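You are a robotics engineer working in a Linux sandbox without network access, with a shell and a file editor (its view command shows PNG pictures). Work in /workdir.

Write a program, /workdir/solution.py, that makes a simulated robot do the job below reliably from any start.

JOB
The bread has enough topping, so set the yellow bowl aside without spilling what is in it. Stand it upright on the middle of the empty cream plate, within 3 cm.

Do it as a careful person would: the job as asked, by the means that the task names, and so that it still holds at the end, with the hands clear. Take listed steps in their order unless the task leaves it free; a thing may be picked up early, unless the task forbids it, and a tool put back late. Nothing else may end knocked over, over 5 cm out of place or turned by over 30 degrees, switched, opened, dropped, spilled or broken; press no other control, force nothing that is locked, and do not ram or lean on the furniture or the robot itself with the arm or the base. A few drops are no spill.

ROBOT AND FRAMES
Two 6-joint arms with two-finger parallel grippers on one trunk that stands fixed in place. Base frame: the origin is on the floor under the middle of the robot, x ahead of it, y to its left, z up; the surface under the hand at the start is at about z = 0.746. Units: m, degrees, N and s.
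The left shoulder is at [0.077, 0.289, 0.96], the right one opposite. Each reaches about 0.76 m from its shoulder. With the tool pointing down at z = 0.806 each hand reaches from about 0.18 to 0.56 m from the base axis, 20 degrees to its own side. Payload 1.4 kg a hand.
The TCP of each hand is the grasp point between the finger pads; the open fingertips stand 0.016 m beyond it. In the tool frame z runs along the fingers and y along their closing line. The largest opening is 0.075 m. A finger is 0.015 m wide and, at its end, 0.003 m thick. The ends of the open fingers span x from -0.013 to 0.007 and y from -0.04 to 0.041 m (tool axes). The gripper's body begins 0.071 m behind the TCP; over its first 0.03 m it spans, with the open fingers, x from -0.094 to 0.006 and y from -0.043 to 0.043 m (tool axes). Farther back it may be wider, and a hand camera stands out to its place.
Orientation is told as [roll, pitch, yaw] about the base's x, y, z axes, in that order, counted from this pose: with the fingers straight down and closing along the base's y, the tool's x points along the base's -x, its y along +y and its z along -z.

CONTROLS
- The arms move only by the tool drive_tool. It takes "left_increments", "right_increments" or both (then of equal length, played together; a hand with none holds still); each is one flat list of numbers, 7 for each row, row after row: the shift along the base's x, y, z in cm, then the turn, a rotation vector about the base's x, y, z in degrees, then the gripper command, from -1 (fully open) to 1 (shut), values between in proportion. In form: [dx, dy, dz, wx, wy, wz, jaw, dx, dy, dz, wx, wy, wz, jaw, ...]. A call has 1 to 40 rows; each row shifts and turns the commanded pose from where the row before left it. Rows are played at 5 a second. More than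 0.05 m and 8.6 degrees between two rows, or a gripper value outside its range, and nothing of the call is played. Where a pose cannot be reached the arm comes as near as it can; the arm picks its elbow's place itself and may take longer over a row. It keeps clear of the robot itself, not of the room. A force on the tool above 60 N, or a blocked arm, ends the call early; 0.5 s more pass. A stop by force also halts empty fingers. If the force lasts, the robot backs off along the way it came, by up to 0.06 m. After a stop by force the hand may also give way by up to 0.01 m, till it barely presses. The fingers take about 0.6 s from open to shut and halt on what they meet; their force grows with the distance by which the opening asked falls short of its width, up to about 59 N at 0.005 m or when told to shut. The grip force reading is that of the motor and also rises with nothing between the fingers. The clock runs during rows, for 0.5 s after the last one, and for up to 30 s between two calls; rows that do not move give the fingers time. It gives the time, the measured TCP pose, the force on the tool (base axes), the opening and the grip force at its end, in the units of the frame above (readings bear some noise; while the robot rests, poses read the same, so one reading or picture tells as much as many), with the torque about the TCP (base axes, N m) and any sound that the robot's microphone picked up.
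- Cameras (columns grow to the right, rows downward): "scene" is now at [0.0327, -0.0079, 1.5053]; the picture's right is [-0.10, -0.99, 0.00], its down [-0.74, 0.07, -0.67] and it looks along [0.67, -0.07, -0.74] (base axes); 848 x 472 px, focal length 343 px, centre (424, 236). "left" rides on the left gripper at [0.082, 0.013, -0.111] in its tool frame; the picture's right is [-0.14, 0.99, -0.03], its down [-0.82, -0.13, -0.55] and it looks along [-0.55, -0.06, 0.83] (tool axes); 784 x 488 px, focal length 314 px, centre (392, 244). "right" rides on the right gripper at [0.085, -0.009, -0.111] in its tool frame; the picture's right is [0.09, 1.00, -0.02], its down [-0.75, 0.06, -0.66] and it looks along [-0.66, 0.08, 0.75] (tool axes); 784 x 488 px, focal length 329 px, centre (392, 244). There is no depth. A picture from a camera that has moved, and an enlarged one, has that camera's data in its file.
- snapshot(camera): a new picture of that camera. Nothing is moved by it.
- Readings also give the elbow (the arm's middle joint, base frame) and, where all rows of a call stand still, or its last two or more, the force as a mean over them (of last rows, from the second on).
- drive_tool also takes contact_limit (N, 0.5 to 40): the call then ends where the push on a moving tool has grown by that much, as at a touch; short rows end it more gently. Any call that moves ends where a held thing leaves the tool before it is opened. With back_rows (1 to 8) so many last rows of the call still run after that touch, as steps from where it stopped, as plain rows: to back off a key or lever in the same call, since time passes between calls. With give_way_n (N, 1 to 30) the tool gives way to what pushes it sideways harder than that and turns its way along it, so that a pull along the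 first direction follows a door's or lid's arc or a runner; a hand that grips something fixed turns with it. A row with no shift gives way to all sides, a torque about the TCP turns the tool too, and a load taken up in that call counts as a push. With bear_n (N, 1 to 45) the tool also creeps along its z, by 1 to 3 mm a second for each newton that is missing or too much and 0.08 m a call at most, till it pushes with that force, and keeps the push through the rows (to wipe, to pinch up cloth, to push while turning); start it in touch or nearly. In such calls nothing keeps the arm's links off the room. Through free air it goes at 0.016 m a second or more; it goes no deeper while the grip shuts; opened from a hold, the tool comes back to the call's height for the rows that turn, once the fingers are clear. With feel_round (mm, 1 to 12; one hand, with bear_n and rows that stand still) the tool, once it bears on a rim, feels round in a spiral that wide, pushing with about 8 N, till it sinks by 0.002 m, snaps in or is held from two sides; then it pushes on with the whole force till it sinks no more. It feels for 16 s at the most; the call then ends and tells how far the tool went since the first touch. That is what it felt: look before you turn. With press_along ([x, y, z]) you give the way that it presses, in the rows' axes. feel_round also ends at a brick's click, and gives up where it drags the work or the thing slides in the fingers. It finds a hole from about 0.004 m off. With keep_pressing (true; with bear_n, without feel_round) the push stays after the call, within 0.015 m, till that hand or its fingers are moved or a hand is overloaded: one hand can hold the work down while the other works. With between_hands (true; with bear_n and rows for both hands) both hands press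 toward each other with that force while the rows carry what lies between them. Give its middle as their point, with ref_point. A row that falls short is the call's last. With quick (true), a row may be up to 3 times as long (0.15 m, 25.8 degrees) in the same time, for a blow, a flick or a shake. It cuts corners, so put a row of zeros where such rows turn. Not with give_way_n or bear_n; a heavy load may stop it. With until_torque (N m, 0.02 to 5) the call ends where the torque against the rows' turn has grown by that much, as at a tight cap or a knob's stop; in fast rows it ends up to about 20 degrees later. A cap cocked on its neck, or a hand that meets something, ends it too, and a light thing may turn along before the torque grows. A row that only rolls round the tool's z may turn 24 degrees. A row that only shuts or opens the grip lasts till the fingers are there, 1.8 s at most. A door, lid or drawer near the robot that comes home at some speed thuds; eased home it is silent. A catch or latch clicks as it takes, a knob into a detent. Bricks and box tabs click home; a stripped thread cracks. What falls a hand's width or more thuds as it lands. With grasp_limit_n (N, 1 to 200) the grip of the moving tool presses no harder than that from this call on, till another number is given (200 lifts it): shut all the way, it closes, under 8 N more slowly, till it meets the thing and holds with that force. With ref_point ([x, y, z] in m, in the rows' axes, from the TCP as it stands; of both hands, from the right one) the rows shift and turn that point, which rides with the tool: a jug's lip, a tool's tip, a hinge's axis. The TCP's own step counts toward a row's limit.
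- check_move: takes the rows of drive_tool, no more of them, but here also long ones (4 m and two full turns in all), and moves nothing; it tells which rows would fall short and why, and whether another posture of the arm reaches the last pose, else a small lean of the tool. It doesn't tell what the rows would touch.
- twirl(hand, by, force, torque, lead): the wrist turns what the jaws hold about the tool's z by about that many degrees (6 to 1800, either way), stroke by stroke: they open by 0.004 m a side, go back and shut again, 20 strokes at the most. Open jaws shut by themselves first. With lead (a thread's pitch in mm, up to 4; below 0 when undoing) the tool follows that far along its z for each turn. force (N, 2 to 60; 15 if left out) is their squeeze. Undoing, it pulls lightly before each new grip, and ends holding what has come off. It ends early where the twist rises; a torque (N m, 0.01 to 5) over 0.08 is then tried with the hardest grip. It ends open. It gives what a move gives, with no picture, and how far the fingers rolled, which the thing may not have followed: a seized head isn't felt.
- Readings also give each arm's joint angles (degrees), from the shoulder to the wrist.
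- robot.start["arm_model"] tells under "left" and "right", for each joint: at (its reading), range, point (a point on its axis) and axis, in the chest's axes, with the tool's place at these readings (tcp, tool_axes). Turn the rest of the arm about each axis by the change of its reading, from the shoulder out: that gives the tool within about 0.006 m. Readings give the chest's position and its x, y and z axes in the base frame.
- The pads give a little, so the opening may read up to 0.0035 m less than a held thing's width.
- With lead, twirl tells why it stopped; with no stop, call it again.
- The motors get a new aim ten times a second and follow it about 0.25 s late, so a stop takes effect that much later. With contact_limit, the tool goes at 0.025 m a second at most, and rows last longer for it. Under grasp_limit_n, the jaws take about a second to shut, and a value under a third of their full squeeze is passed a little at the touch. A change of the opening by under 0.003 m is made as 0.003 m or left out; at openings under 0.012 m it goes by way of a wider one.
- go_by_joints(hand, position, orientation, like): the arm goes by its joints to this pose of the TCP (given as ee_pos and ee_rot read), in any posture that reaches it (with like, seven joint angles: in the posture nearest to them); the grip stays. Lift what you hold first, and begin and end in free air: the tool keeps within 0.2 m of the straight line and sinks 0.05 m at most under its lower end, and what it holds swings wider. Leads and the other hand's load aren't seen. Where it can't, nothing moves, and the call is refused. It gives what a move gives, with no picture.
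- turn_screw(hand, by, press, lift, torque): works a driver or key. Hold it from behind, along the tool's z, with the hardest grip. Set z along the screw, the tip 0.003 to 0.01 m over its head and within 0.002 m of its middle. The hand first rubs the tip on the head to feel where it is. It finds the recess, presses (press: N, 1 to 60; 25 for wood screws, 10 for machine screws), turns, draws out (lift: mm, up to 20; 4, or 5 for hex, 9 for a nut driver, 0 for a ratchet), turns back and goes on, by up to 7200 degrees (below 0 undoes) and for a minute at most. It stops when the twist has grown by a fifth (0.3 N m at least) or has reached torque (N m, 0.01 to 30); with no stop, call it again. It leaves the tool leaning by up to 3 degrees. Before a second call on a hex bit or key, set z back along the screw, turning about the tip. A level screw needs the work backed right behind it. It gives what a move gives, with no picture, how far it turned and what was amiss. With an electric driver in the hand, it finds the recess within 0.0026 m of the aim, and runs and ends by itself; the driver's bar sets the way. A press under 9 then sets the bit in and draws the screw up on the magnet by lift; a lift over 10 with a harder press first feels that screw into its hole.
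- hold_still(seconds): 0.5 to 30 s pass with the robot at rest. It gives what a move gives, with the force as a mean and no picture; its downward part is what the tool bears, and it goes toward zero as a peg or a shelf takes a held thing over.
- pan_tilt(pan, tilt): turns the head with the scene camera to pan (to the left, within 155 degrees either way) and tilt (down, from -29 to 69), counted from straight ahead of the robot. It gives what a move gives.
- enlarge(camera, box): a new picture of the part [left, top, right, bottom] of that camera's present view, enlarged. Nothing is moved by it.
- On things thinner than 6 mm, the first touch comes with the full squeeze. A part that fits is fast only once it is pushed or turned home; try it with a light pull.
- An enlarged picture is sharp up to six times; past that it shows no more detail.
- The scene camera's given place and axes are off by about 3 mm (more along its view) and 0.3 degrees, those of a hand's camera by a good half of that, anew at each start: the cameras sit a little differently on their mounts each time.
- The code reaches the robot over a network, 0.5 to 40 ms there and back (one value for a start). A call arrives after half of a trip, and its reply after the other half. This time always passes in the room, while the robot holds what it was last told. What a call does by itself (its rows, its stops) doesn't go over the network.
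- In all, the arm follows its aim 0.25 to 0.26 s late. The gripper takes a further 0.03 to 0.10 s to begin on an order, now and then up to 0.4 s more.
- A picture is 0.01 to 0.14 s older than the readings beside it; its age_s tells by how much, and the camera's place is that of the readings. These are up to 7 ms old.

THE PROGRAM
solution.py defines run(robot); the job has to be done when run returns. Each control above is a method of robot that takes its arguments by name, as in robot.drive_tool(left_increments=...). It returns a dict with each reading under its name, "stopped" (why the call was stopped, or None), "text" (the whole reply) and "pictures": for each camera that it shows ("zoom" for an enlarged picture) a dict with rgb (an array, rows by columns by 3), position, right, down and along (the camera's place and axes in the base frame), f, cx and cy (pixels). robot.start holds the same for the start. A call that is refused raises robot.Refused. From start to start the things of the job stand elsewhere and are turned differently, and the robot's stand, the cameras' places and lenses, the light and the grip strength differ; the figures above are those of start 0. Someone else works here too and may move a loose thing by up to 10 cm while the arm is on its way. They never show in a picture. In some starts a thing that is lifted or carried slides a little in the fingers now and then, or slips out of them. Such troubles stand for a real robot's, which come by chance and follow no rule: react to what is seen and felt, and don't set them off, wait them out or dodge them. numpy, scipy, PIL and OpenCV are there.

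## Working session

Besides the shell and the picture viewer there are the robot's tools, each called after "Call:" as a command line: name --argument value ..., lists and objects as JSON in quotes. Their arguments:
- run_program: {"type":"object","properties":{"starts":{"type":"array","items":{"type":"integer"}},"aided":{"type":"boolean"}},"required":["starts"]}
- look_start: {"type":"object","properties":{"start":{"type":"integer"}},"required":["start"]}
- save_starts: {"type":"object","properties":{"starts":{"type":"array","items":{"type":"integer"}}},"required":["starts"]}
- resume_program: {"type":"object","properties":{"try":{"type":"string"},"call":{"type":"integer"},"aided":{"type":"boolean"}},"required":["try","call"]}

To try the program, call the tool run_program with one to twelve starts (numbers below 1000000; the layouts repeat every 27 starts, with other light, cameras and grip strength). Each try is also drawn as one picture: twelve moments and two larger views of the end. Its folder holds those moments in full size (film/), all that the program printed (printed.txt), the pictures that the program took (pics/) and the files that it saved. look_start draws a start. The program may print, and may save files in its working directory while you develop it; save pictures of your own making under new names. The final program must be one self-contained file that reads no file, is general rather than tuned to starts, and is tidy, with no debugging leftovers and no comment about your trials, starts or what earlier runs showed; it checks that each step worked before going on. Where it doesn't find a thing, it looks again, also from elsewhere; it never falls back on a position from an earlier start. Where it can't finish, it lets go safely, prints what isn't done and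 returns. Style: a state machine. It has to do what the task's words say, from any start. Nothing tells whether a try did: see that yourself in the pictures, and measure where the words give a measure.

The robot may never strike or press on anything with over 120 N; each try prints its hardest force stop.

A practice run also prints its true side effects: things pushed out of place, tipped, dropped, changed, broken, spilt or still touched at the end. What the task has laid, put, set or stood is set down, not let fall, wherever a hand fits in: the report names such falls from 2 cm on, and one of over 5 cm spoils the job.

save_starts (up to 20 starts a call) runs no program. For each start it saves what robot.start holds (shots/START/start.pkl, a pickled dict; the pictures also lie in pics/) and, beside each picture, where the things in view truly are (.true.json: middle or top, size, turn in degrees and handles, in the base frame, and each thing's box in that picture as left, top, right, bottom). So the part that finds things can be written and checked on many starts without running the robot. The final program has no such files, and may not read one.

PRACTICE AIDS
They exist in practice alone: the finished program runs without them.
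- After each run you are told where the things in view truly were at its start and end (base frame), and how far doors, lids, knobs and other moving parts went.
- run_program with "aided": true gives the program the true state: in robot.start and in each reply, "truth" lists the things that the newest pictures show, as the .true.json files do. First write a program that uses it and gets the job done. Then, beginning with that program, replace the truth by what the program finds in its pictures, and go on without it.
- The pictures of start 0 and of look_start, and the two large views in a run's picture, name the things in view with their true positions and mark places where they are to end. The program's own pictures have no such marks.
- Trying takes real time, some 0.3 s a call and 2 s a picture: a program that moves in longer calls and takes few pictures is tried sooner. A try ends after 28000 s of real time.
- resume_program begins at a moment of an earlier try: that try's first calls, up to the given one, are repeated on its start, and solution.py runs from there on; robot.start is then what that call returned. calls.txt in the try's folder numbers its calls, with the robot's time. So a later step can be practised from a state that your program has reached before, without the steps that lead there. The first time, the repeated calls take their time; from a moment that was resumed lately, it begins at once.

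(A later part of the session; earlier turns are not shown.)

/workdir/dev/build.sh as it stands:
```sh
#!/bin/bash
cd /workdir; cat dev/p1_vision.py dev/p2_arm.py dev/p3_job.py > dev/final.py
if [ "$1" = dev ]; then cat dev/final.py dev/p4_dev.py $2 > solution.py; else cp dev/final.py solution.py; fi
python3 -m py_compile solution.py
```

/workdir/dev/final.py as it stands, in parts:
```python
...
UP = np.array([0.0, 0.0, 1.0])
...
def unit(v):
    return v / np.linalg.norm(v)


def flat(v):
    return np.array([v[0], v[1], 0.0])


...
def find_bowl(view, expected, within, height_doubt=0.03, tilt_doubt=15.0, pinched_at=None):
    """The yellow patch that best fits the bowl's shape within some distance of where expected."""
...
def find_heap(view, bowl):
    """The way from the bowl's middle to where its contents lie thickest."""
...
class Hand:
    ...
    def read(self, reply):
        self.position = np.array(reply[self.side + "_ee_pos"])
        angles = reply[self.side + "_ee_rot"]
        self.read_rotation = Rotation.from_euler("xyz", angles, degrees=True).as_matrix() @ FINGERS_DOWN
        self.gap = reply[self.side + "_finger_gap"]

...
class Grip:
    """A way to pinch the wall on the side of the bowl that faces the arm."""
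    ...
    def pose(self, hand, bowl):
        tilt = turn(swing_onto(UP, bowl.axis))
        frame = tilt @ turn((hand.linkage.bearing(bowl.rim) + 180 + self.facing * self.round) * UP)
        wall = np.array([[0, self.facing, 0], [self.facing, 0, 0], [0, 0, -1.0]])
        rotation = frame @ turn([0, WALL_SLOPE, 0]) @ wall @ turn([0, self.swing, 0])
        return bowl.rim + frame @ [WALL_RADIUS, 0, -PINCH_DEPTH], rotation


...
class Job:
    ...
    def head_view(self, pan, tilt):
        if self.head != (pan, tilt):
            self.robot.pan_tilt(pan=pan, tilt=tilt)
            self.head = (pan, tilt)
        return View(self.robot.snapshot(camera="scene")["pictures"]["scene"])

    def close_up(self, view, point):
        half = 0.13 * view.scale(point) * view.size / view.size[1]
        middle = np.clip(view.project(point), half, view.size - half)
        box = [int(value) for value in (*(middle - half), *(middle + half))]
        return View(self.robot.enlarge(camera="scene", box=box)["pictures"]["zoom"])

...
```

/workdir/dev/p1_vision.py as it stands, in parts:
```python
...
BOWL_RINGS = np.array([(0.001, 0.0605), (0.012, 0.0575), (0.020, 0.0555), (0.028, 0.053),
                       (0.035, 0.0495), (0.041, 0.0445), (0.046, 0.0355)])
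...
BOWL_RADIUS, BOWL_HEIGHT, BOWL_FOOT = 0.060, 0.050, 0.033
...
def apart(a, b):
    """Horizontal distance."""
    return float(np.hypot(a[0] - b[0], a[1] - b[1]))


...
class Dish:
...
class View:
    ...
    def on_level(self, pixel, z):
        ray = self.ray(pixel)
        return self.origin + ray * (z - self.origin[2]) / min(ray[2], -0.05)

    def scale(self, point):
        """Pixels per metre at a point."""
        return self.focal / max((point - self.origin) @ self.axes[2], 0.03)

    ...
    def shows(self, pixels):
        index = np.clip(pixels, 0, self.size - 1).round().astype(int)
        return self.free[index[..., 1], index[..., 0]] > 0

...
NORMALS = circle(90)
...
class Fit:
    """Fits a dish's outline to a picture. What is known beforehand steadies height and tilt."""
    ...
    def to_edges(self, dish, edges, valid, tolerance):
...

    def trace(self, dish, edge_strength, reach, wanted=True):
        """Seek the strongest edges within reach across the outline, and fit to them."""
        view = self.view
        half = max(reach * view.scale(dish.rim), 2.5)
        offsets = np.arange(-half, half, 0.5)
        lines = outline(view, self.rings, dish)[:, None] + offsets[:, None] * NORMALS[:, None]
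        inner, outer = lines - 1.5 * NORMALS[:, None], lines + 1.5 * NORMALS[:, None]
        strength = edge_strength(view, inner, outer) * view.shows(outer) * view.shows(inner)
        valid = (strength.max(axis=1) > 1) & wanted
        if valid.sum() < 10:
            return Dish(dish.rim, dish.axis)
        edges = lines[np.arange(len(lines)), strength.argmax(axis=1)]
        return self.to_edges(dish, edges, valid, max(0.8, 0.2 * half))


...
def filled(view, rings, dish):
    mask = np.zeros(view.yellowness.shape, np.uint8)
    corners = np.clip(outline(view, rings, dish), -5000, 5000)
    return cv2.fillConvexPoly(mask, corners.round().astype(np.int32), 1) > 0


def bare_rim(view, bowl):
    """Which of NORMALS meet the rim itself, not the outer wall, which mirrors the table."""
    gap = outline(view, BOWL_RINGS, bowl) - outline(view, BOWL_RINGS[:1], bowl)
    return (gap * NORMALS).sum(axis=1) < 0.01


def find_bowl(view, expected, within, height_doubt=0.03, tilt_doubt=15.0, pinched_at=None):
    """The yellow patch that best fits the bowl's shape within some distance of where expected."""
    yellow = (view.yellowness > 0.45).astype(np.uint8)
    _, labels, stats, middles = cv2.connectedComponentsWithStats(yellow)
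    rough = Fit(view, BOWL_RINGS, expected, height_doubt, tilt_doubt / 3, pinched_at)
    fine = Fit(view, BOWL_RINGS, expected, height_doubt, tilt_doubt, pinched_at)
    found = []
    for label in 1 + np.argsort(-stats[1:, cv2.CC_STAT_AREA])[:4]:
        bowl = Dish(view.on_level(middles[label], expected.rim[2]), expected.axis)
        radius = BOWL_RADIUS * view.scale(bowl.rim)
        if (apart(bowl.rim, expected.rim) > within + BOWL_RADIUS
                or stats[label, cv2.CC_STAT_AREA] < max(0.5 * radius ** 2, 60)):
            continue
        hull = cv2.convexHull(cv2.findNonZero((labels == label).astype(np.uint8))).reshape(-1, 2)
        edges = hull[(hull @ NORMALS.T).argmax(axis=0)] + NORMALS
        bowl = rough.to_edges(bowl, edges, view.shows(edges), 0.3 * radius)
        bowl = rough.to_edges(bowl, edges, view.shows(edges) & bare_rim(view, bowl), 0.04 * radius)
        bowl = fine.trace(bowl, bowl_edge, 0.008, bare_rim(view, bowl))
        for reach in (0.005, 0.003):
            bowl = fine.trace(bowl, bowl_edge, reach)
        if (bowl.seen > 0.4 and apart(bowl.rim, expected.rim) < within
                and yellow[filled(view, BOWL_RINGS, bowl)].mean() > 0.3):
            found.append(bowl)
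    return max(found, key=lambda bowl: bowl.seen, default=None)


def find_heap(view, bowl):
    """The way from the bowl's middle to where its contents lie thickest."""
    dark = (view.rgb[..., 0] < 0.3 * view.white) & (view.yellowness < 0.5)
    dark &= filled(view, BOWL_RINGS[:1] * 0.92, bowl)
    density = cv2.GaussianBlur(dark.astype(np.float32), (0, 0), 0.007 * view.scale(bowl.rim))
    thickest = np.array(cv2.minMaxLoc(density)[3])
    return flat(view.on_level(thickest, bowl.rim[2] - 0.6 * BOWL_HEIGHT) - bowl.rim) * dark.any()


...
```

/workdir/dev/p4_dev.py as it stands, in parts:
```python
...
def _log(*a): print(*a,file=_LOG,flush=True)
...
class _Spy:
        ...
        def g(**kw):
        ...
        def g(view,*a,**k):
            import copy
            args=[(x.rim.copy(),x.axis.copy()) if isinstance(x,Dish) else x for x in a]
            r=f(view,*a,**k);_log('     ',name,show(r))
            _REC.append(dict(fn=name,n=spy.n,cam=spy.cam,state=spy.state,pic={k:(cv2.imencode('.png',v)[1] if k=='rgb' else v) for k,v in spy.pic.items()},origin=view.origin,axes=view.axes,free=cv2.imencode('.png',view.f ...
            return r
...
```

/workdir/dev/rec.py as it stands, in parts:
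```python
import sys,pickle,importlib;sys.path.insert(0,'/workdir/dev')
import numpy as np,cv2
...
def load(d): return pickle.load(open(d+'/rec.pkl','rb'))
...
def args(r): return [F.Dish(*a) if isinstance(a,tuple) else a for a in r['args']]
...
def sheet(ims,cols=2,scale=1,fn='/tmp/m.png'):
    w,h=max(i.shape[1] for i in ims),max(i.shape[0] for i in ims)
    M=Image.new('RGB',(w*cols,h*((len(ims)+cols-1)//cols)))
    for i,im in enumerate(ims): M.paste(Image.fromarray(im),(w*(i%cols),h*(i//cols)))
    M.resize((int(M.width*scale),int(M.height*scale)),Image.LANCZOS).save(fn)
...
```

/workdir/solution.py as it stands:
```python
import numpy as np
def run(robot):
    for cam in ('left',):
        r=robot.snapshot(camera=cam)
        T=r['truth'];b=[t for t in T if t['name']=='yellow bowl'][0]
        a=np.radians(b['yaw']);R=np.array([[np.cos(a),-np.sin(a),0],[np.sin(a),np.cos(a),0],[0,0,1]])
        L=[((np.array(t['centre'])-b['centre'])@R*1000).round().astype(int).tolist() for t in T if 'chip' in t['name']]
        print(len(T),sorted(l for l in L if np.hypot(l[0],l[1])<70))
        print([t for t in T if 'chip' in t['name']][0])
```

```bash
cd /workdir && cat > dev/hook_grips.py <<'E'

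def _hook(job,spy):
    todo=[(-30,-40),(-20,-30),(-10,-20),(0,-10),(10,5),(-25,-60)]
    def plan():
        spy.state='plan'
        if not todo: return None
        sw,rd=todo.pop(0)
        job.hand=job.hands[1];job.picks=1
        view=job.head_view(*job.head);heap=find_heap(job.close_up(view,job.bowl.rim),job.bowl)
        def away(g): return -unit(flat(g.pose(job.hand,job.bowl)[0]-job.bowl.rim))@unit(heap)
        job.grip=max((Grip(sw,rd,f) for f in (1,-1)),key=away)
        job.place,job.to_plate=flat(job.bowl.rim)+job.table*UP,False
        _log('PLAN',job.grip,np.degrees(np.arccos(-away(job.grip))))
        return job.approach
    job.plan=plan
E
dev/build.sh dev dev/hook_grips.py; python3 - <<'E'
import json
for s in range(14):
    T=json.load(open(f'/workdir/shots/{s}/pics/000_scene.true.json')) if __import__('os').path.exists(f'/workdir/shots/{s}/pics/000_scene.true.json') else None
    if isinstance(T,dict): T=T.get('things',T)
    print(s,[(t['name'],t['centre'][:2],t['yaw']) for t in T if t['name'] in('yellow bowl','plate')])
E
```

```text
0 [('yellow bowl', [0.645, -0.184], 133.0), ('plate', [0.603, 0.014], -97.0)]
1 [('yellow bowl', [0.433, -0.141], -28.0), ('plate', [0.545, 0.195], 9.0)]
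2 [('yellow bowl', [0.523, -0.219], -74.0), ('plate', [0.571, 0.198], 83.0)]
3 [('yellow bowl', [0.564, -0.134], -151.0), ('plate', [0.622, 0.206], -67.0)]
4 [('yellow bowl', [0.476, -0.155], -175.0), ('plate', [0.624, 0.153], 164.0)]
5 [('yellow bowl', [0.516, -0.127], 135.0), ('plate', [0.529, 0.233], 14.0)]
6 [('yellow bowl', [0.535, -0.277], 151.0), ('plate', [0.599, 0.022], -177.0)]
7 [('yellow bowl', [0.524, -0.278], -135.0), ('plate', [0.638, 0.091], 76.0)]
8 [('yellow bowl', [0.557, -0.059], 45.0), ('plate', [0.561, 0.158], 154.0)]
9 [('yellow bowl', [0.576, -0.148], 138.0), ('plate', [0.511, 0.204], 53.0)]
10 [('yellow bowl', [0.54, -0.081], -166.0), ('plate', [0.677, 0.199], -104.0)]
11 [('yellow bowl', [0.515, -0.135], 15.0), ('plate', [0.531, 0.13], -71.0)]
12 [('yellow bowl', [0.507, -0.279], 9.0), ('plate', [0.532, 0.157], 163.0)]
13 [('yellow bowl', [0.437, -0.121], -6.0), ('plate', [0.588, 0.194], 48.0)]
```

Call:
run_program --starts '[0,31]' --aided true

```text
start 0: the program ran to its end; ended at 269 s after 228 calls; force stops 0; side effects: chip bowl was pushed out of place; chip bowl was pushed out of place; picture: runs/013_start0/film.png
truly, at the start (base frame, m): yellow bowl middle [0.645, -0.184, 0.771], turned 133.0 degrees; plate middle [0.603, 0.014, 0.756], turned -97.0 degrees; chocolate chip middle [0.651, -0.15, 0.769], turned -162.0 degrees; chocolate chip middle [0.652, -0.16, 0.765], turned -70.0 degrees; chocolate chip middle [0.65, -0.202, 0.755], turned 133.0 degrees
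truly, at the end (base frame, m): yellow bowl middle [0.655, -0.194, 0.771], turned 116.0 degrees; plate middle [0.603, 0.014, 0.756], turned -97.0 degrees
The bowl stands 20.3 cm from the plate's middle.
The bowl stands 20.4 cm from the plate's middle.
The bowl is not where it was.
The bowl stands 20.4 cm from the plate's middle.
The bowl stands 20.5 cm from the plate's middle.
The bowl stands 20.8 cm from the plate's middle.
The bowl stands 21.1 cm from the plate's middle.
The bowl stands 21.4 cm from the plate's middle.

start 31: the program ran to its end; ended at 246 s after 221 calls; force stops 0; side effects: none; picture: runs/013_start31/film.png
truly, at the start (base frame, m): yellow bowl middle [0.476, -0.155, 0.776], turned -175.0 degrees; plate middle [0.624, 0.153, 0.76], turned 164.0 degrees; chocolate chip middle [0.453, -0.13, 0.773], turned -110.0 degrees; chocolate chip middle [0.461, -0.135, 0.77], turned -18.0 degrees; chocolate chip middle [0.461, -0.139, 0.76], turned 145.0 degrees; chocolate chip middle [0.484, -0.127, 0.761], turned -135.0 degrees; chocolate chip middle [0.464, -0.146, 0.76], turned -117.0 degrees; chocolate chip middle [0.49, -0.138, 0.76], turned -110.0 degrees; chocolate chip middle [0.477, -0.151, 0.76], turned 97.0 degrees; chocolate chip middle [0.471, -0.162, 0.76], turned -178.0 degrees; chocolate chip middle [0.506, -0.149, 0.761], turned -118.0 degrees; chocolate chip middle [0.493, -0.163, 0.76], turned -175.0 degrees; chocolate chip middle [0.478, -0.173, 0.76], turned 126.0 degrees
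truly, at the end (base frame, m): yellow bowl middle [0.524, -0.177, 0.776], turned 171.0 degrees; plate middle [0.624, 0.153, 0.76], turned 164.0 degrees; pink bowl middle [0.526, 0.651, 0.776], turned -91.0 degrees; chocolate chip middle [0.519, -0.199, 0.76], turned 112.0 degrees; chocolate chip middle [0.516, -0.188, 0.76], turned 170.0 degrees
The bowl stands 34.1 cm from the plate's middle.
The bowl stands 34.2 cm from the plate's middle.
The bowl stands 34.2 cm from the plate's middle.
The bowl stands 34.2 cm from the plate's middle.
The bowl stands 34.3 cm from the plate's middle.
The bowl stands 34.4 cm from the plate's middle.
The bowl stands 34.5 cm from the plate's middle.
```

```bash
cd /workdir && cat > dev/sumgrip.py <<'E'
import sys,re
for d in sys.argv[1:]:
    L=open(f'/workdir/runs/{d}/log.txt').read().split('\n');st='';last=''
    print('==',d)
    for i,l in enumerate(L):
        if re.match(r'^[A-Z_]+$',l): st=l;first=True
        if l.startswith('PLAN Grip') or l.startswith('   PLAN'): print(l.strip()[:110])
        if ' gap ' in l: last=re.search(r'p (\[.*?\])',l).group(1)+' gap '+l.split(' gap ')[1].split()[0]
        if 'snapshot' in l and 'scene' not in l and (st in('PINCH','WITHDRAW') or st=='APPROACH'):
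            print('  ',st[:4],l.split()[0],last,l.split('|')[1] if '|' in l else '',L[i+1].strip().replace('find_bowl','fit'),L[i+2].strip() if 'HELD' in L[i+2] else '')
E
python3 dev/sumgrip.py 013_start0 013_start31
```

```text
== 013_start0
PLAN Grip(swing=-30, round=-40, facing=-1) 140.08729927773152
   APPR #10 [589, -211, 871] gap 0.0359   bowl [645, -184, 771] t0 y133.0  fit [651, -185, 793] t1.4 s0.60/0.83 
   APPR #13 [614, -230, 825] gap 0.0359   bowl [645, -184, 771] t0 y133.0  fit [648, -184, 795] t2.1 s0.69/0.80 
   APPR #16 [614, -226, 790] gap 0.0359   bowl [645, -184, 771] t0 y133.0  fit [651, -178, 795] t1.3 s0.71/0.94 
   PINC #22 [617, -222, 789] gap 0.0036   bowl [652, -180, 773] t2 y130.0  fit [654, -177, 799] t1.5 s0.66/0.70 HELD [-1, 59, 1] [-0.51  0.18 -0.84] depth 9.5
   WITH #40 [612, -228, 785] gap 0.0357   bowl [648, -184, 771] t0 y130.0  fit None 
PLAN Grip(swing=-20, round=-30, facing=-1) 134.7346212942971
   APPR #50 [587, -200, 873] gap 0.0357   bowl [648, -184, 771] t0 y130.0  fit [648, -182, 795] t1.5 s0.86/0.99 
   APPR #55 [608, -219, 828] gap 0.0357   bowl [648, -184, 771] t0 y130.0  fit None 
   WITH #56 [608, -219, 828] gap 0.0357   bowl [648, -184, 771] t0 y130.0  fit None 
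PLAN Grip(swing=-10, round=-20, facing=-1) 124.73371371225996
   APPR #66 [586, -188, 872] gap 0.0357   bowl [648, -184, 771] t0 y130.0  fit [650, -182, 796] t0.7 s0.86/0.94 
   APPR #69 [602, -211, 827] gap 0.0357   bowl [648, -184, 771] t0 y130.0  fit [651, -183, 797] t0.7 s0.82/0.92 
   APPR #74 [606, -212, 797] gap 0.0357   bowl [648, -184, 771] t0 y130.0  fit [650, -183, 797] t0.0 s0.79/0.91 
   PINC #80 [602, -212, 792] gap 0.0032   bowl [651, -184, 772] t2 y127.0  fit [652, -184, 800] t1.7 s0.69/0.71 HELD [-1, 58, 5] [-0.2   0.19 -0.96] depth 6.0
   WITH #97 [601, -215, 788] gap 0.0361   bowl [651, -186, 771] t0 y128.0  fit [665, -182, 789] t3.8 s0.51/0.81 
PLAN Grip(swing=0, round=-10, facing=-1) 111.1943168800005
   APPR #107 [587, -180, 875] gap 0.0361   bowl [651, -186, 771] t0 y128.0  fit [653, -185, 796] t1.1 s0.84/0.86 
   APPR #112 [600, -205, 823] gap 0.0361   bowl [651, -186, 771] t0 y128.0  fit [655, -186, 798] t0.6 s0.83/0.89 
   APPR #115 [604, -206, 792] gap 0.0361   bowl [651, -186, 771] t0 y128.0  fit [653, -185, 797] t0.7 s0.72/0.87 
   PINC #121 [601, -206, 790] gap 0.0044   bowl [654, -189, 774] t3 y125.0  fit [655, -189, 801] t3.4 s0.61/0.68 HELD [-3, 58, 2] [-0.05  0.19 -0.98] depth 9.0
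   WITH #139 [597, -204, 783] gap 0.0363   bowl [652, -189, 771] t0 y125.0  fit [655, -187, 797] t0.9 s0.79/0.84 
PLAN Grip(swing=10, round=5, facing=-1) 177.20410334645507
   APPR #150 [592, -165, 874] gap 0.0363   bowl [652, -189, 771] t0 y125.0  fit [654, -187, 795] t0.8 s0.74/0.88 
   APPR #155 [601, -193, 832] gap 0.0363   bowl [652, -189, 771] t0 y125.0  fit [656, -189, 796] t0.5 s0.83/0.88 
   APPR #158 [603, -193, 792] gap 0.0363   bowl [652, -189, 771] t0 y125.0  fit [656, -188, 797] t0.7 s0.74/0.84 
   PINC #165 [597, -194, 782] gap 0.0069   bowl [649, -195, 772] t2 y118.0  fit [651, -196, 799] t2.9 s0.58/0.64 HELD [-6, 56, -8] [ 0.13  0.16 -0.98] depth 15.8
   WITH #183 [597, -187, 775] gap 0.0357   bowl [652, -192, 771] t0 y118.0  fit [655, -189, 797] t0.5 s0.67/0.81 
PLAN Grip(swing=-25, round=-60, facing=-1) 163.52627309227745
   APPR #193 [608, -235, 873] gap 0.0357   bowl [652, -192, 771] t0 y118.0  fit [652, -186, 795] t1.6 s0.74/0.86 
   APPR #196 [633, -241, 824] gap 0.0357   bowl [652, -192, 771] t0 y118.0  fit [653, -189, 796] t0.8 s0.81/0.96 
   APPR #199 [636, -241, 791] gap 0.0357   bowl [652, -192, 771] t0 y118.0  fit [655, -188, 796] t0.6 s0.66/0.93 
   PINC #203 [636, -242, 790] gap 0.0038   bowl [655, -189, 772] t1 y116.0  fit [656, -187, 799] t1.0 s0.61/0.70 HELD [0, 59, 2] [-0.43  0.2  -0.88] depth 9.5
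   WITH #222 [634, -248, 789] gap 0.0357   bowl [655, -194, 771] t0 y116.0  fit None 
== 013_start31
PLAN Grip(swing=-30, round=-40, facing=-1) 92.21005502611455
   APPR #9 [426, -192, 865] gap 0.0359   bowl [476, -155, 776] t0 y-175.0  fit [479, -148, 811] t3.9 s0.97/0.97 
   APPR #11 [449, -198, 844] gap 0.0359   bowl [476, -155, 776] t0 y-175.0  fit [475, -153, 807] t0.1 s0.83/0.82 
   APPR #14 [448, -201, 801] gap 0.0359   bowl [476, -155, 776] t0 y-175.0  fit [476, -152, 808] t0.8 s0.67/0.96 
   PINC #18 [446, -201, 800] gap 0.0038   bowl [478, -156, 776] t1 y-177.0  fit [477, -154, 810] t0.8 s0.57/0.70 HELD [-2, 57, 2] [-0.51  0.21 -0.84] depth 10.9
   WITH #34 [451, -204, 798] gap 0.0359   bowl [485, -160, 776] t0 y-178.0  fit None 
PLAN Grip(swing=-20, round=-30, facing=-1) 68.29545504922879
   APPR #44 [428, -184, 867] gap 0.0359   bowl [485, -160, 776] t0 y-178.0  fit [485, -155, 807] t1.0 s0.90/0.94 
   APPR #46 [444, -199, 840] gap 0.0359   bowl [485, -160, 776] t0 y-178.0  fit [485, -158, 807] t0.2 s0.93/0.93 
   APPR #49 [448, -200, 799] gap 0.0359   bowl [485, -160, 776] t0 y-178.0  fit [485, -158, 807] t0.7 s0.87/0.92 
   PINC #53 [448, -200, 798] gap 0.0032   bowl [487, -163, 776] t1 y179.0  fit [487, -160, 806] t1.6 s0.68/0.71 HELD [-2, 57, 4] [-0.35  0.17 -0.92] depth 6.8
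   WITH #70 [452, -201, 794] gap 0.0362   bowl [493, -164, 776] t0 y177.0  fit [493, -160, 807] t0.7 s0.73/0.92 
PLAN Grip(swing=-10, round=-20, facing=-1) 68.58245927826718
   APPR #80 [430, -176, 866] gap 0.0362   bowl [493, -164, 776] t0 y177.0  fit [492, -158, 805] t1.4 s0.89/0.92 
   APPR #82 [447, -193, 841] gap 0.0362   bowl [493, -164, 776] t0 y177.0  fit [493, -161, 806] t0.1 s0.90/0.92 
   APPR #85 [448, -195, 797] gap 0.0362   bowl [493, -164, 776] t0 y177.0  fit [493, -161, 806] t0.6 s0.90/0.90 
   PINC #89 [448, -195, 797] gap 0.0043   bowl [494, -165, 776] t1 y174.0  fit [494, -163, 806] t0.8 s0.70/0.70 HELD [-3, 57, 2] [-0.18  0.19 -0.96] depth 9.1
   WITH #106 [452, -195, 792] gap 0.0362   bowl [500, -166, 776] t0 y174.0  fit [500, -164, 807] t0.0 s0.83/0.89 
PLAN Grip(swing=0, round=-10, facing=-1) 55.71613411302329
   APPR #116 [437, -168, 868] gap 0.0362   bowl [500, -166, 776] t0 y174.0  fit [500, -160, 805] t1.3 s0.90/0.89 
   APPR #118 [448, -187, 840] gap 0.0362   bowl [500, -166, 776] t0 y174.0  fit [501, -164, 807] t0.1 s0.89/0.89 
   APPR #121 [450, -189, 800] gap 0.0362   bowl [500, -166, 776] t0 y174.0  fit [501, -164, 807] t0.7 s0.83/0.86 
   PINC #125 [449, -189, 799] gap 0.0046   bowl [501, -170, 776] t2 y170.0  fit [501, -168, 807] t1.7 s0.68/0.69 HELD [-4, 56, 2] [-0.02  0.17 -0.99] depth 7.7
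   WITH #142 [454, -189, 794] gap 0.0356   bowl [507, -171, 776] t0 y169.0  fit [507, -168, 806] t0.1 s0.83/0.86 
PLAN Grip(swing=10, round=5, facing=1) 59.94399830349774
   APPR #152 [464, -222, 867] gap 0.0356   bowl [507, -171, 776] t0 y169.0  fit [512, -162, 810] t6.6 s0.86/0.86 
   APPR #154 [452, -186, 832] gap 0.0356   bowl [507, -171, 776] t0 y169.0  fit [505, -164, 806] t0.1 s0.88/0.88 
   APPR #157 [453, -185, 798] gap 0.0356   bowl [507, -171, 776] t0 y169.0  fit [505, -164, 805] t0.5 s0.84/0.86 
   PINC #161 [453, -185, 796] gap 0.0054   bowl [506, -166, 779] t5 y175.0  fit [502, -159, 809] t5.2 s0.70/0.70 HELD [-5, -56, -3] [ 0.11 -0.14 -0.98] depth 10.5
   WITH #178 [462, -196, 791] gap 0.0365   bowl [513, -174, 776] t0 y174.0  fit [513, -171, 805] t0.1 s0.88/0.88 
PLAN Grip(swing=-25, round=-60, facing=-1) 131.89405016692658
   APPR #188 [472, -223, 868] gap 0.0365   bowl [513, -174, 776] t0 y174.0  fit [513, -165, 812] t4.8 s0.94/0.96 
   APPR #191 [497, -223, 838] gap 0.0365   bowl [513, -174, 776] t0 y174.0  fit [510, -173, 807] t0.4 s0.96/0.97 
   APPR #194 [496, -228, 800] gap 0.0365   bowl [513, -174, 776] t0 y174.0  fit [510, -172, 807] t0.5 s0.69/0.94 
   PINC #198 [496, -228, 799] gap 0.0038   bowl [516, -175, 776] t1 y171.0  fit [512, -173, 809] t1.0 s0.62/0.70 HELD [-2, 58, 2] [-0.44  0.19 -0.88] depth 9.9
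   WITH #215 [502, -230, 795] gap 0.0359   bowl [524, -177, 776] t0 y171.0  fit None 
```

```bash
cd /workdir && cat > dev/zooms.py <<'E'
import sys;sys.path.insert(0,'/workdir/dev')
from rec import *
ims=[]
for d in sys.argv[1:]:
    for r in load('/workdir/runs/'+d):
        if r['cam']=='scene' and r['fn']=='find_bowl' and r['pic']['f']>600:
            v=view(r);h,w=v.raw.shape[:2];im=np.ascontiguousarray(v.raw[h//2-190:h//2+190,w//2-190:w//2+190]);cv2.putText(im,f"{d} {r['n']}",(5,20),0,0.6,(255,0,255),2);ims.append(im)
sheet(ims,4,0.85)
E
python3 dev/zooms.py 013_start0; cp /tmp/m.png /tmp/m1.png; python3 dev/rec.py 013_start0:22,40,55,97 013_start31:34,215
```

```text
(no output)
```

View /tmp/m1.png

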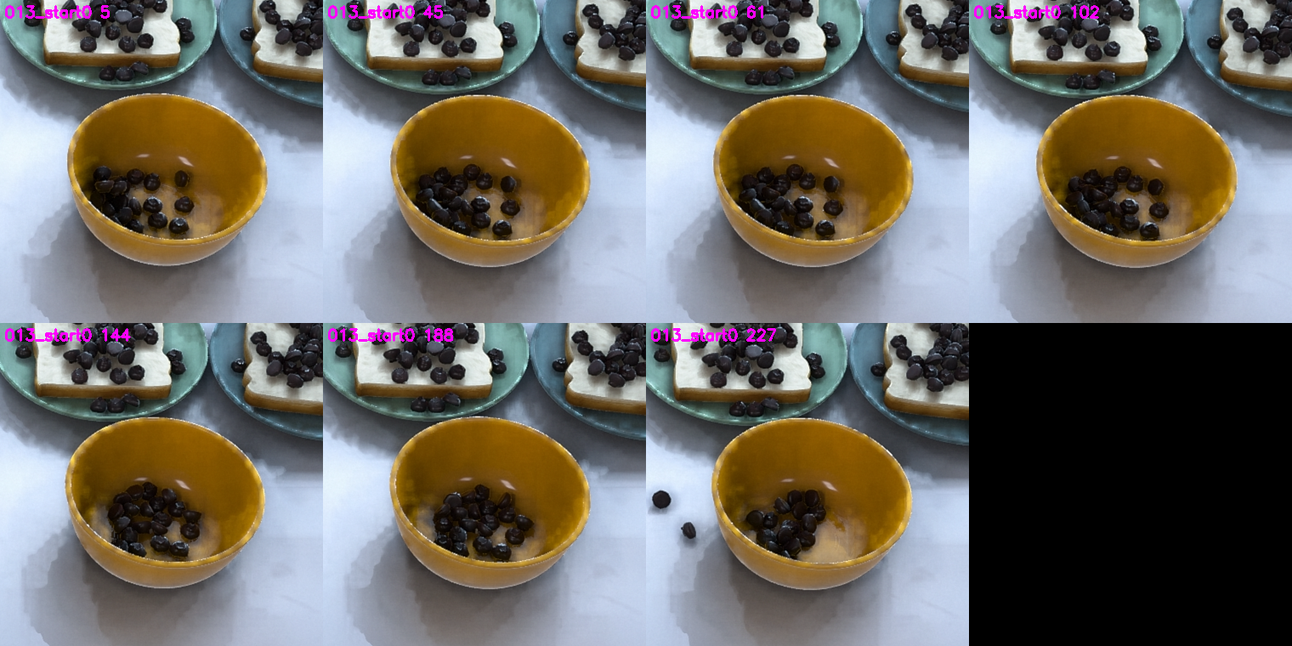

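View /tmp/m.png

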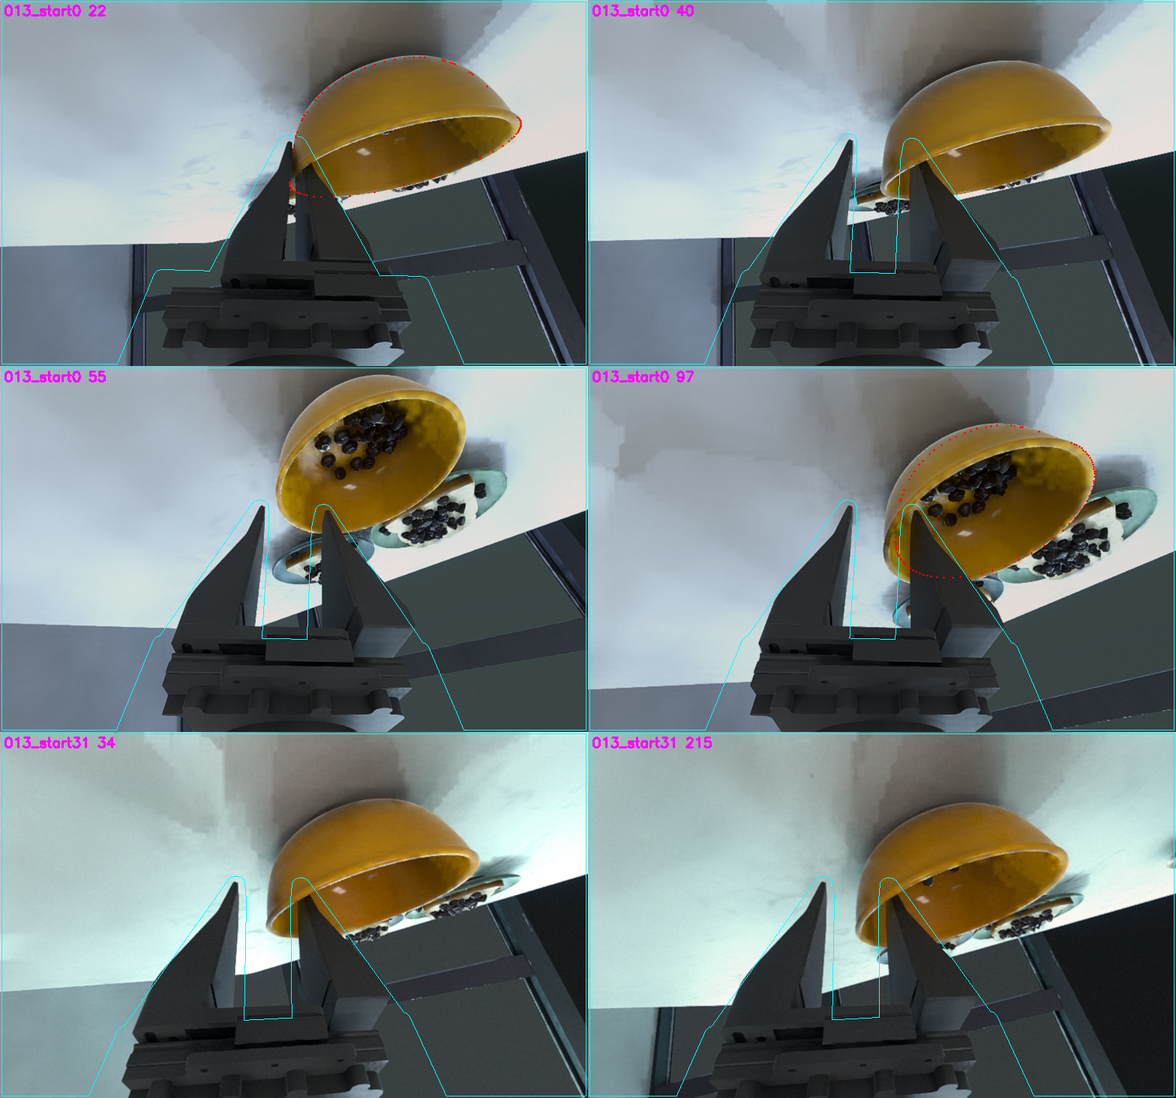

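```bash
cd /workdir && awk '/#199 /,/#226 /' runs/013_start0/log.txt | cut -c1-150; python3 dev/rec.py 013_start0:199,203,$(awk '/#204 /,/#223 /' runs/013_start0/log.txt | grep snapshot | sed 's/ *#\([0-9]*\).*/\1/' | paste -sd,)
```

```text
  #199 snapshot right |  bowl [652, -192, 771] t0 y118.0 | plate [603, 14, 756] t0 y-97.0
      find_bowl [655, -188, 796] t0.6 s0.66/0.93
   SKEW [-1.   0.2 -0.1] table 0.746
PINCH
  #200 241.8 r n1 p [636, -242, 790] lag [3, 2, 7] F [2, 2, 1] gap 0.0218 0.1 q [52, 37, 92, 26] 
  #201 242.8 r n1 p [636, -242, 790] lag [3, 2, 7] F [1, 0, 1] gap 0.0128 0.0 q [52, 37, 91, 26] 
  #202 244.3 r n4 p [636, -242, 790] lag [3, 2, 7] F [2, 1, 1] gap 0.0038 59.0 q [52, 37, 91, 26] 
  #203 snapshot right |  bowl [655, -189, 772] t1 y116.0 | plate [603, 14, 756] t0 y-97.0
      find_bowl [656, -187, 799] t1.0 s0.61/0.70
   HELD [0, 59, 2] [-0.43  0.2  -0.88] depth 9.5
CARRY
  #204 246.4 r n7 p [630, -243, 813] lag [-5, -1, -15] F [1, 0, -2] gap 0.0036 58.8 q [50, 42, 92, 26]  heard: thud, thud, thud
  #205 247.5 r n3 p [630, -243, 821] lag [-5, -1, -16] F [1, 0, -3] gap 0.0036 59.2 q [49, 44, 92, 26] 
  #206 snapshot right |  bowl [649, -191, 800] t1 y116.0 | plate [603, 14, 756] t0 y-97.0
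      find_bowl [650, -188, 828] t0.9 s0.70/0.72
   HELD [1, 59, 4] [-0.42  0.18 -0.89] depth 6.8
CARRY
  #207 248.8 r n3 p [628, -245, 822] lag [-3, 2, -9] F [1, 1, -2] gap 0.0036 58.6 q [49, 44, 92, 26] 
  #208 snapshot right |  bowl [646, -192, 801] t1 y116.0 | plate [603, 14, 756] t0 y-97.0
      find_bowl [648, -190, 828] t1.3 s0.70/0.71
   HELD [1, 59, 3] [-0.42  0.18 -0.89] depth 7.2
LOWER
  #209 250.4 r n5 p [631, -245, 807] lag [0, 2, 6] F [-3, 0, 1] gap 0.0036 59.1 q [52, 39, 92, 26] 
  #210 snapshot right |  bowl [650, -192, 787] t1 y116.0 | plate [603, 14, 756] t0 y-97.0
      find_bowl [651, -190, 813] t1.0 s0.69/0.72
  #211 251.3 r n1 p [630, -247, 803] lag [-1, 2, 5] F [1, 1, 1] gap 0.0036 59.2 q [53, 38, 92, 26] 
  #212 252.1 r n1 p [631, -247, 801] lag [0, 2, 6] F [2, 0, 2] gap 0.0036 58.4 q [53, 38, 92, 26] 
  #213 252.8 r n1 p [631, -247, 798] lag [0, 1, 6] F [0, 0, 1] gap 0.0036 59.3 q [53, 38, 92, 26] 
  #214 253.5 r n1 p [632, -248, 795] lag [1, 1, 6] F [-1, 0, 1] gap 0.0036 59.3 q [54, 37, 92, 26] 
  #215 254.3 r n1 p [631, -248, 793] lag [0, 1, 7] F [-1, 1, 1] gap 0.0036 59.1 q [54, 37, 92, 26] 
  #216 255.0 r n1 p [633, -247, 791] lag [2, 2, 8] F [6, 1, 2] gap 0.0036 58.8 q [54, 36, 92, 26] 
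  #217 255.7 r n1 p [634, -246, 790] lag [3, 3, 11] F [-3, 0, 2] gap 0.0036 59.1 q [54, 35, 92, 26] 
  #218 256.5 r n1 p [635, -247, 790] lag [4, 2, 13] F [2, 1, 3] gap 0.0036 58.3 q [54, 35, 92, 26] 
   HELD [1, 58, 5] [-0.41  0.16 -0.9 ] depth 4.7
RELEASE
  #219 257.4 r n2 p [635, -247, 790] lag [4, 2, 13] F [1, 0, 3] gap 0.0137 0.0 q [54, 35, 92, 26] 
  #220 258.5 r n2 p [635, -247, 790] lag [4, 2, 13] F [1, 1, 3] gap 0.0216 0.1 q [54, 35, 92, 26] 
  #221 259.7 r n2 p [634, -248, 789] lag [4, 1, 12] F [0, 1, 3] gap 0.0357 0.0 q [55, 35, 92, 26] 
WITHDRAW
  #222 snapshot right |  bowl [655, -194, 771] t0 y116.0 | plate [603, 14, 756] t0 y-97.0
      find_bowl None
  #223 260.9 r n3 p [636, -247, 800] lag [2, 1, 3] F [-9, 0, -1] gap 0.0357 0.1 q [51, 38, 92, 26] 
  #224 263.4 r n10 p [634, -246, 863] lag [-1, 1, -8] F [0, 0, -2] gap 0.0357 0.0 q [39, 53, 92, 26] 
SURVEY
  #225 268.9 r n25 p [254, -479, 979] lag [4, 1, -1] F [3, -2, 1] gap 0.0357 0.0 q [100, 75, 90, -37] 
  #226 snapshot scene |  bowl [655, -194, 771] t0 y116.0 | plate [603, 14, 756] t0 y-97.0
```

View /tmp/m.png

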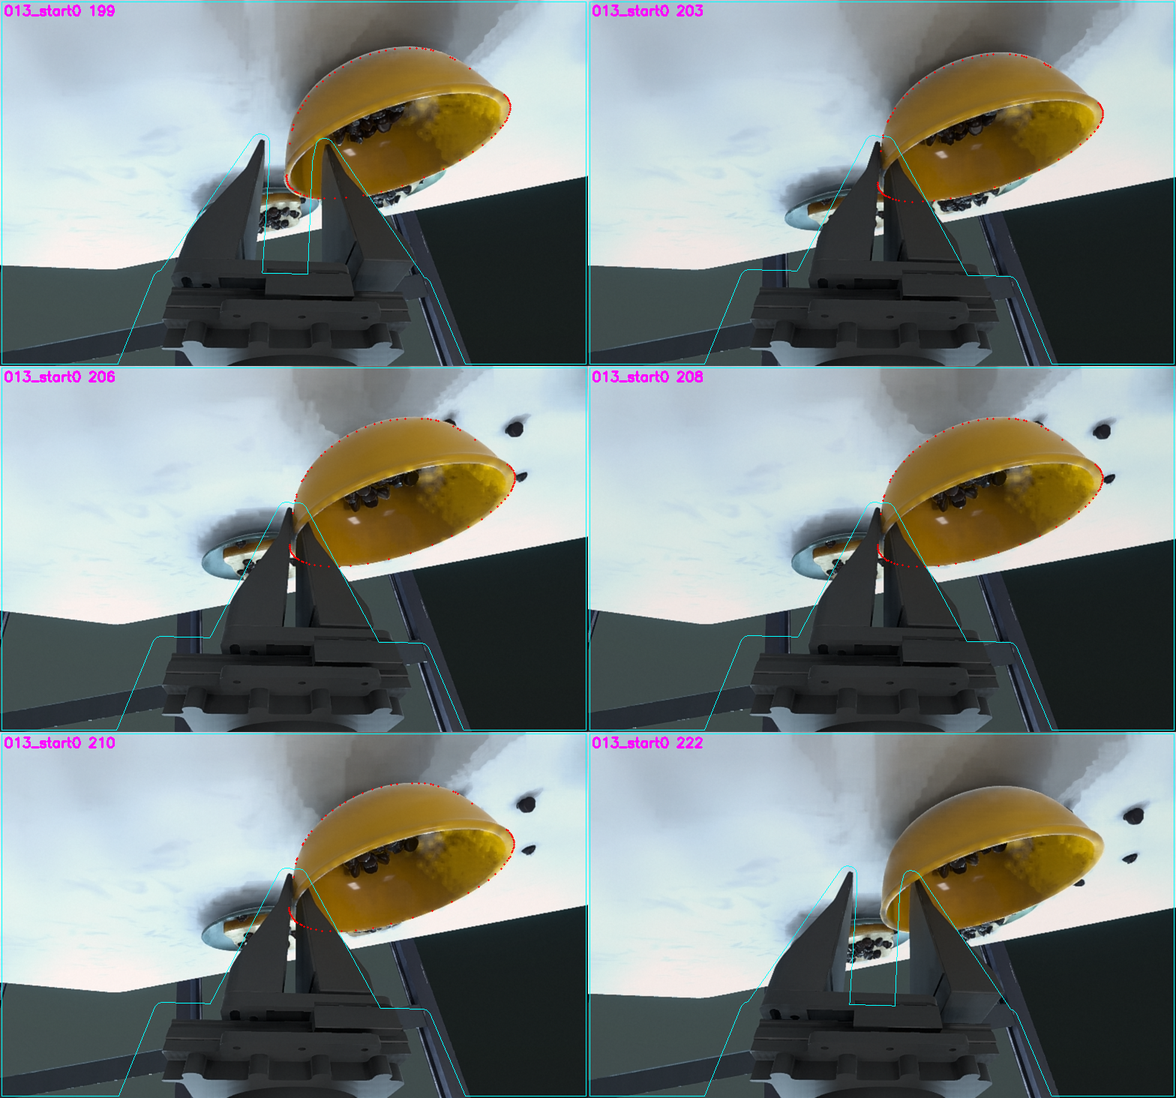

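```bash
cd /workdir && grep -l heard runs/*/log.txt | xargs grep heard | cut -c1-200; nproc; cat > dev/evalbowl.py <<'E'
import sys,glob;sys.path.insert(0,'/workdir/dev')
from rec import *
from multiprocessing import Pool
import time
def one(d):
    cv2.setNumThreads(1);out=[]
    for r in load(d):
        if r['fn']=='find_bowl' and 'yellow bowl' in r['truth']:
            v=view(r);t0=time.time();b=F.find_bowl(v,*args(r));t=r['truth']['yellow bowl']
            kind='hand' if r['cam']!='scene' else ('zoom' if r['pic']['f']>600 else 'wide')
            out.append((d.split('/')[-1],r['n'],kind,r['state'],None if b is None else (b.rim-0.025*b.axis-t['centre'])*1000,None if b is None else b.tilt-t['tilt'],None if b is None else (b.seen,b.showing),time.time()-t0))
    return out
if __name__=='__main__':
    ds=sorted(p[:-8] for pat in sys.argv[1:] for p in glob.glob(f'/workdir/runs/{pat}/rec.pkl'))
    O=sum(Pool().map(one,ds),[])
    for kind in('hand','zoom','wide'):
        o=[x for x in O if x[2]==kind];ok=[x for x in o if x[4] is not None]
        e=np.array([np.linalg.norm(x[4]) for x in ok]);s=np.array([x[6][0]/max(x[6][1],.01) for x in ok])
        print(kind,len(o),'none',len(o)-len(ok),'err pct',np.percentile(e,[50,90,99,100]).round(1),'seen/showing',np.percentile(s,[0,5,50]).round(2),'time',round(np.mean([x[7] for x in o]),2))
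        for x in o:
            if x[4] is None or (kind!='wide' and (np.linalg.norm(x[4])>14 or x[6][0]/x[6][1]<0.72)): print('   ',x[0],x[1],x[3],None if x[4] is None else (x[4].round().tolist(),round(x[5],1),np.round(x[6],2).tolist()))
E
OMP_NUM_THREADS=1 python3 dev/evalbowl.py '007*' '013*'
```

```text
  #204 246.4 r n7 p [630, -243, 813] lag [-5, -1, -15] F [1, 0, -2] gap 0.0036 58.8 q [50, 42, 92, 26]  heard: thud, thud, thud
2
hand 121 none 7 err pct [ 6.2  8.7 15.5 17.6] seen/showing [0.63 0.78 0.95] time 0.06
    007_start3 79 withdraw None
    013_start0 40 withdraw None
    013_start0 55 approach None
    013_start0 56 withdraw None
    013_start0 97 withdraw ([16.0, 4.0, -7.0], 3.8, [0.51, 0.81])
    013_start0 199 approach ([3.0, 4.0, 0.0], 0.6, [0.66, 0.93])
    013_start0 222 withdraw None
    013_start31 14 approach ([-0.0, 3.0, 7.0], 0.8, [0.67, 0.96])
    013_start31 34 withdraw None
    013_start31 152 approach ([7.0, 10.0, 9.0], 6.6, [0.86, 0.86])
    013_start31 188 approach ([1.0, 11.0, 11.0], 4.8, [0.94, 0.96])
    013_start31 215 withdraw None
zoom 22 none 0 err pct [4.3 5.5 5.9 6. ] seen/showing [0.72 0.79 0.85] time 0.05
wide 22 none 0 err pct [49.6 55.5 60.8 61.8] seen/showing [0.86 0.87 0.97] time 0.05
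```

```bash
cd /workdir && python3 - <<'E'
import re
s=open('dev/p1_vision.py').read()
a=s.index('def find_bowl(');b=s.index('def find_heap(')
s=s[:a]+'''def find_bowl(view, expected, within, height_doubt=0.03, tilt_doubt=15.0, pinched_at=None):
    """The yellow thing that best fits the bowl's shape within some distance of where expected."""
    yellow = (view.yellowness > 0.45).astype(np.uint8)
    _, labels, stats, middles = cv2.connectedComponentsWithStats(yellow)
    rough = Fit(view, BOWL_RINGS, expected, height_doubt, tilt_doubt / 3, pinched_at)
    fine = Fit(view, BOWL_RINGS, expected, height_doubt, tilt_doubt, pinched_at)
    guesses = [expected]
    for label in 1 + np.argsort(-stats[1:, cv2.CC_STAT_AREA])[:4]:
        bowl = Dish(view.on_level(middles[label], expected.rim[2]), expected.axis)
        radius = BOWL_RADIUS * view.scale(bowl.rim)
        if (apart(bowl.rim, expected.rim) < within + BOWL_RADIUS
                and stats[label, cv2.CC_STAT_AREA] > max(0.5 * radius ** 2, 60)):
            hull = cv2.convexHull(cv2.findNonZero((labels == label).astype(np.uint8))).reshape(-1, 2)
            edges = hull[(hull @ NORMALS.T).argmax(axis=0)] + NORMALS
            bowl = rough.to_edges(bowl, edges, view.shows(edges), 0.3 * radius)
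            guesses += [bowl, rough.to_edges(bowl, edges, view.shows(edges) & bare_rim(view, bowl), 0.04 * radius)]
    found = []
    for bowl in guesses:
        for reach in (0.008, 0.005, 0.003):
            bowl = fine.trace(bowl, bowl_edge, reach)
        if (bowl.seen > 0.4 and apart(bowl.rim, expected.rim) < within
                and yellow[filled(view, BOWL_RINGS, bowl)].mean() > 0.3):
            found.append(bowl)
    return max(found, key=lambda bowl: bowl.seen, default=None)


'''+s[b:]
s=s.replace('def trace(self, dish, edge_strength, reach, wanted=True):','def trace(self, dish, edge_strength, reach):').replace('valid = (strength.max(axis=1) > 1) & wanted','valid = strength.max(axis=1) > 1')
open('dev/p1_vision.py','w').write(s)
E
dev/build.sh dev; OMP_NUM_THREADS=1 python3 dev/evalbowl.py '00[567]*' '013*'
```

```text
hand 219 none 3 err pct [ 6.2  9.4 30.1 32.7] seen/showing [0.51 0.81 0.98] time 0.13
    006_start3 109 withdraw None
    006_start3 119 approach ([-4.0, -15.0, 2.0], 8.3, [0.84, 0.84])
    006_start7 58 carry ([19.0, -2.0, -11.0], -3.4, [0.59, 0.68])
    006_start7 62 carry ([29.0, 5.0, -14.0], -5.7, [0.51, 0.69])
    006_start7 63 align ([28.0, 5.0, -13.0], -5.3, [0.52, 0.69])
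    006_start7 65 lower ([29.0, 3.0, -14.0], -4.9, [0.52, 0.69])
    006_start7 97 pinch ([13.0, 3.0, -7.0], -1.3, [0.66, 0.67])
    006_start7 100 carry ([13.0, 3.0, -7.0], -2.5, [0.63, 0.67])
    006_start7 102 carry ([12.0, 1.0, -7.0], -2.9, [0.64, 0.67])
    006_start7 103 align ([12.0, 1.0, -8.0], -3.1, [0.66, 0.67])
    007_start3 79 withdraw ([-2.0, 9.0, 20.0], 13.3, [0.5, 0.72])
    013_start0 40 withdraw None
    013_start0 222 withdraw None
    013_start31 34 withdraw ([-7.0, 8.0, 14.0], 7.9, [0.5, 0.98])
    013_start31 152 approach ([7.0, 10.0, 9.0], 6.5, [0.86, 0.86])
    013_start31 188 approach ([1.0, 11.0, 11.0], 4.9, [0.96, 0.96])
    013_start31 215 withdraw ([3.0, 5.0, 8.0], 15.6, [0.48, 0.9])
zoom 44 none 0 err pct [3.2 5.6 7.4 8.2] seen/showing [0.7  0.77 0.87] time 0.12
    006_start7 83 survey ([-7.0, 1.0, 4.0], 2.3, [0.7, 1.0])
wide 44 none 0 err pct [41.6 54.5 55.9 56.3] seen/showing [0.78 0.82 0.96] time 0.09
```

```bash
cd /workdir && python3 - <<'E'
s=open('dev/p1_vision.py').read()
s=s.replace("bowl = Dish(view.on_level(middles[label], expected.rim[2]), expected.axis)","bowl = Dish(view.on_level(middles[label], expected.rim[2] - 0.015) + 0.015 * UP, expected.axis)")
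open('dev/p1_vision.py','w').write(s)
E
dev/build.sh dev; OMP_NUM_THREADS=1 python3 dev/evalbowl.py '00[567]*' '013*'; python3 dev/rec.py 006_start3:109 006_start7:62,100 007_start3:79 013_start31:14,152
```

```text
hand 219 none 1 err pct [ 6.2  9.5 30.3 32.7] seen/showing [0.58 0.78 0.97] time 0.13
    006_start3 109 withdraw None
    006_start3 119 approach ([-4.0, -15.0, 2.0], 8.3, [0.84, 0.84])
    006_start7 58 carry ([19.0, -2.0, -11.0], -3.4, [0.59, 0.68])
    006_start7 60 carry ([17.0, 0.0, -10.0], -2.8, [0.57, 0.67])
    006_start7 62 carry ([29.0, 5.0, -14.0], -5.6, [0.52, 0.69])
    006_start7 63 align ([29.0, 5.0, -14.0], -5.7, [0.51, 0.69])
    006_start7 65 lower ([29.0, 3.0, -14.0], -4.8, [0.53, 0.69])
    006_start7 97 pinch ([13.0, 3.0, -7.0], -1.2, [0.64, 0.67])
    006_start7 100 carry ([13.0, 3.0, -7.0], -2.7, [0.63, 0.67])
    006_start7 102 carry ([12.0, 1.0, -7.0], -3.0, [0.66, 0.67])
    006_start7 103 align ([12.0, 1.0, -8.0], -3.1, [0.66, 0.67])
    007_start3 79 withdraw ([-2.0, 9.0, 20.0], 13.3, [0.5, 0.72])
    013_start0 40 withdraw ([7.0, 3.0, -7.0], 11.8, [0.64, 0.98])
    013_start31 34 withdraw ([3.0, 4.0, 6.0], 1.4, [0.56, 0.96])
    013_start31 152 approach ([7.0, 10.0, 9.0], 6.5, [0.86, 0.86])
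    013_start31 188 approach ([1.0, 11.0, 11.0], 4.9, [0.96, 0.96])
zoom 44 none 0 err pct [ 3.1  5.6 11.7 14.4] seen/showing [0.7  0.77 0.87] time 0.12
    006_start7 83 survey ([-7.0, 1.0, 4.0], 2.3, [0.7, 1.0])
    006_start7 122 survey ([-11.0, 0.0, 9.0], 3.1, [0.73, 1.0])
wide 44 none 0 err pct [42.1 54.1 55.7 55.8] seen/showing [0.78 0.83 0.96] time 0.1
```

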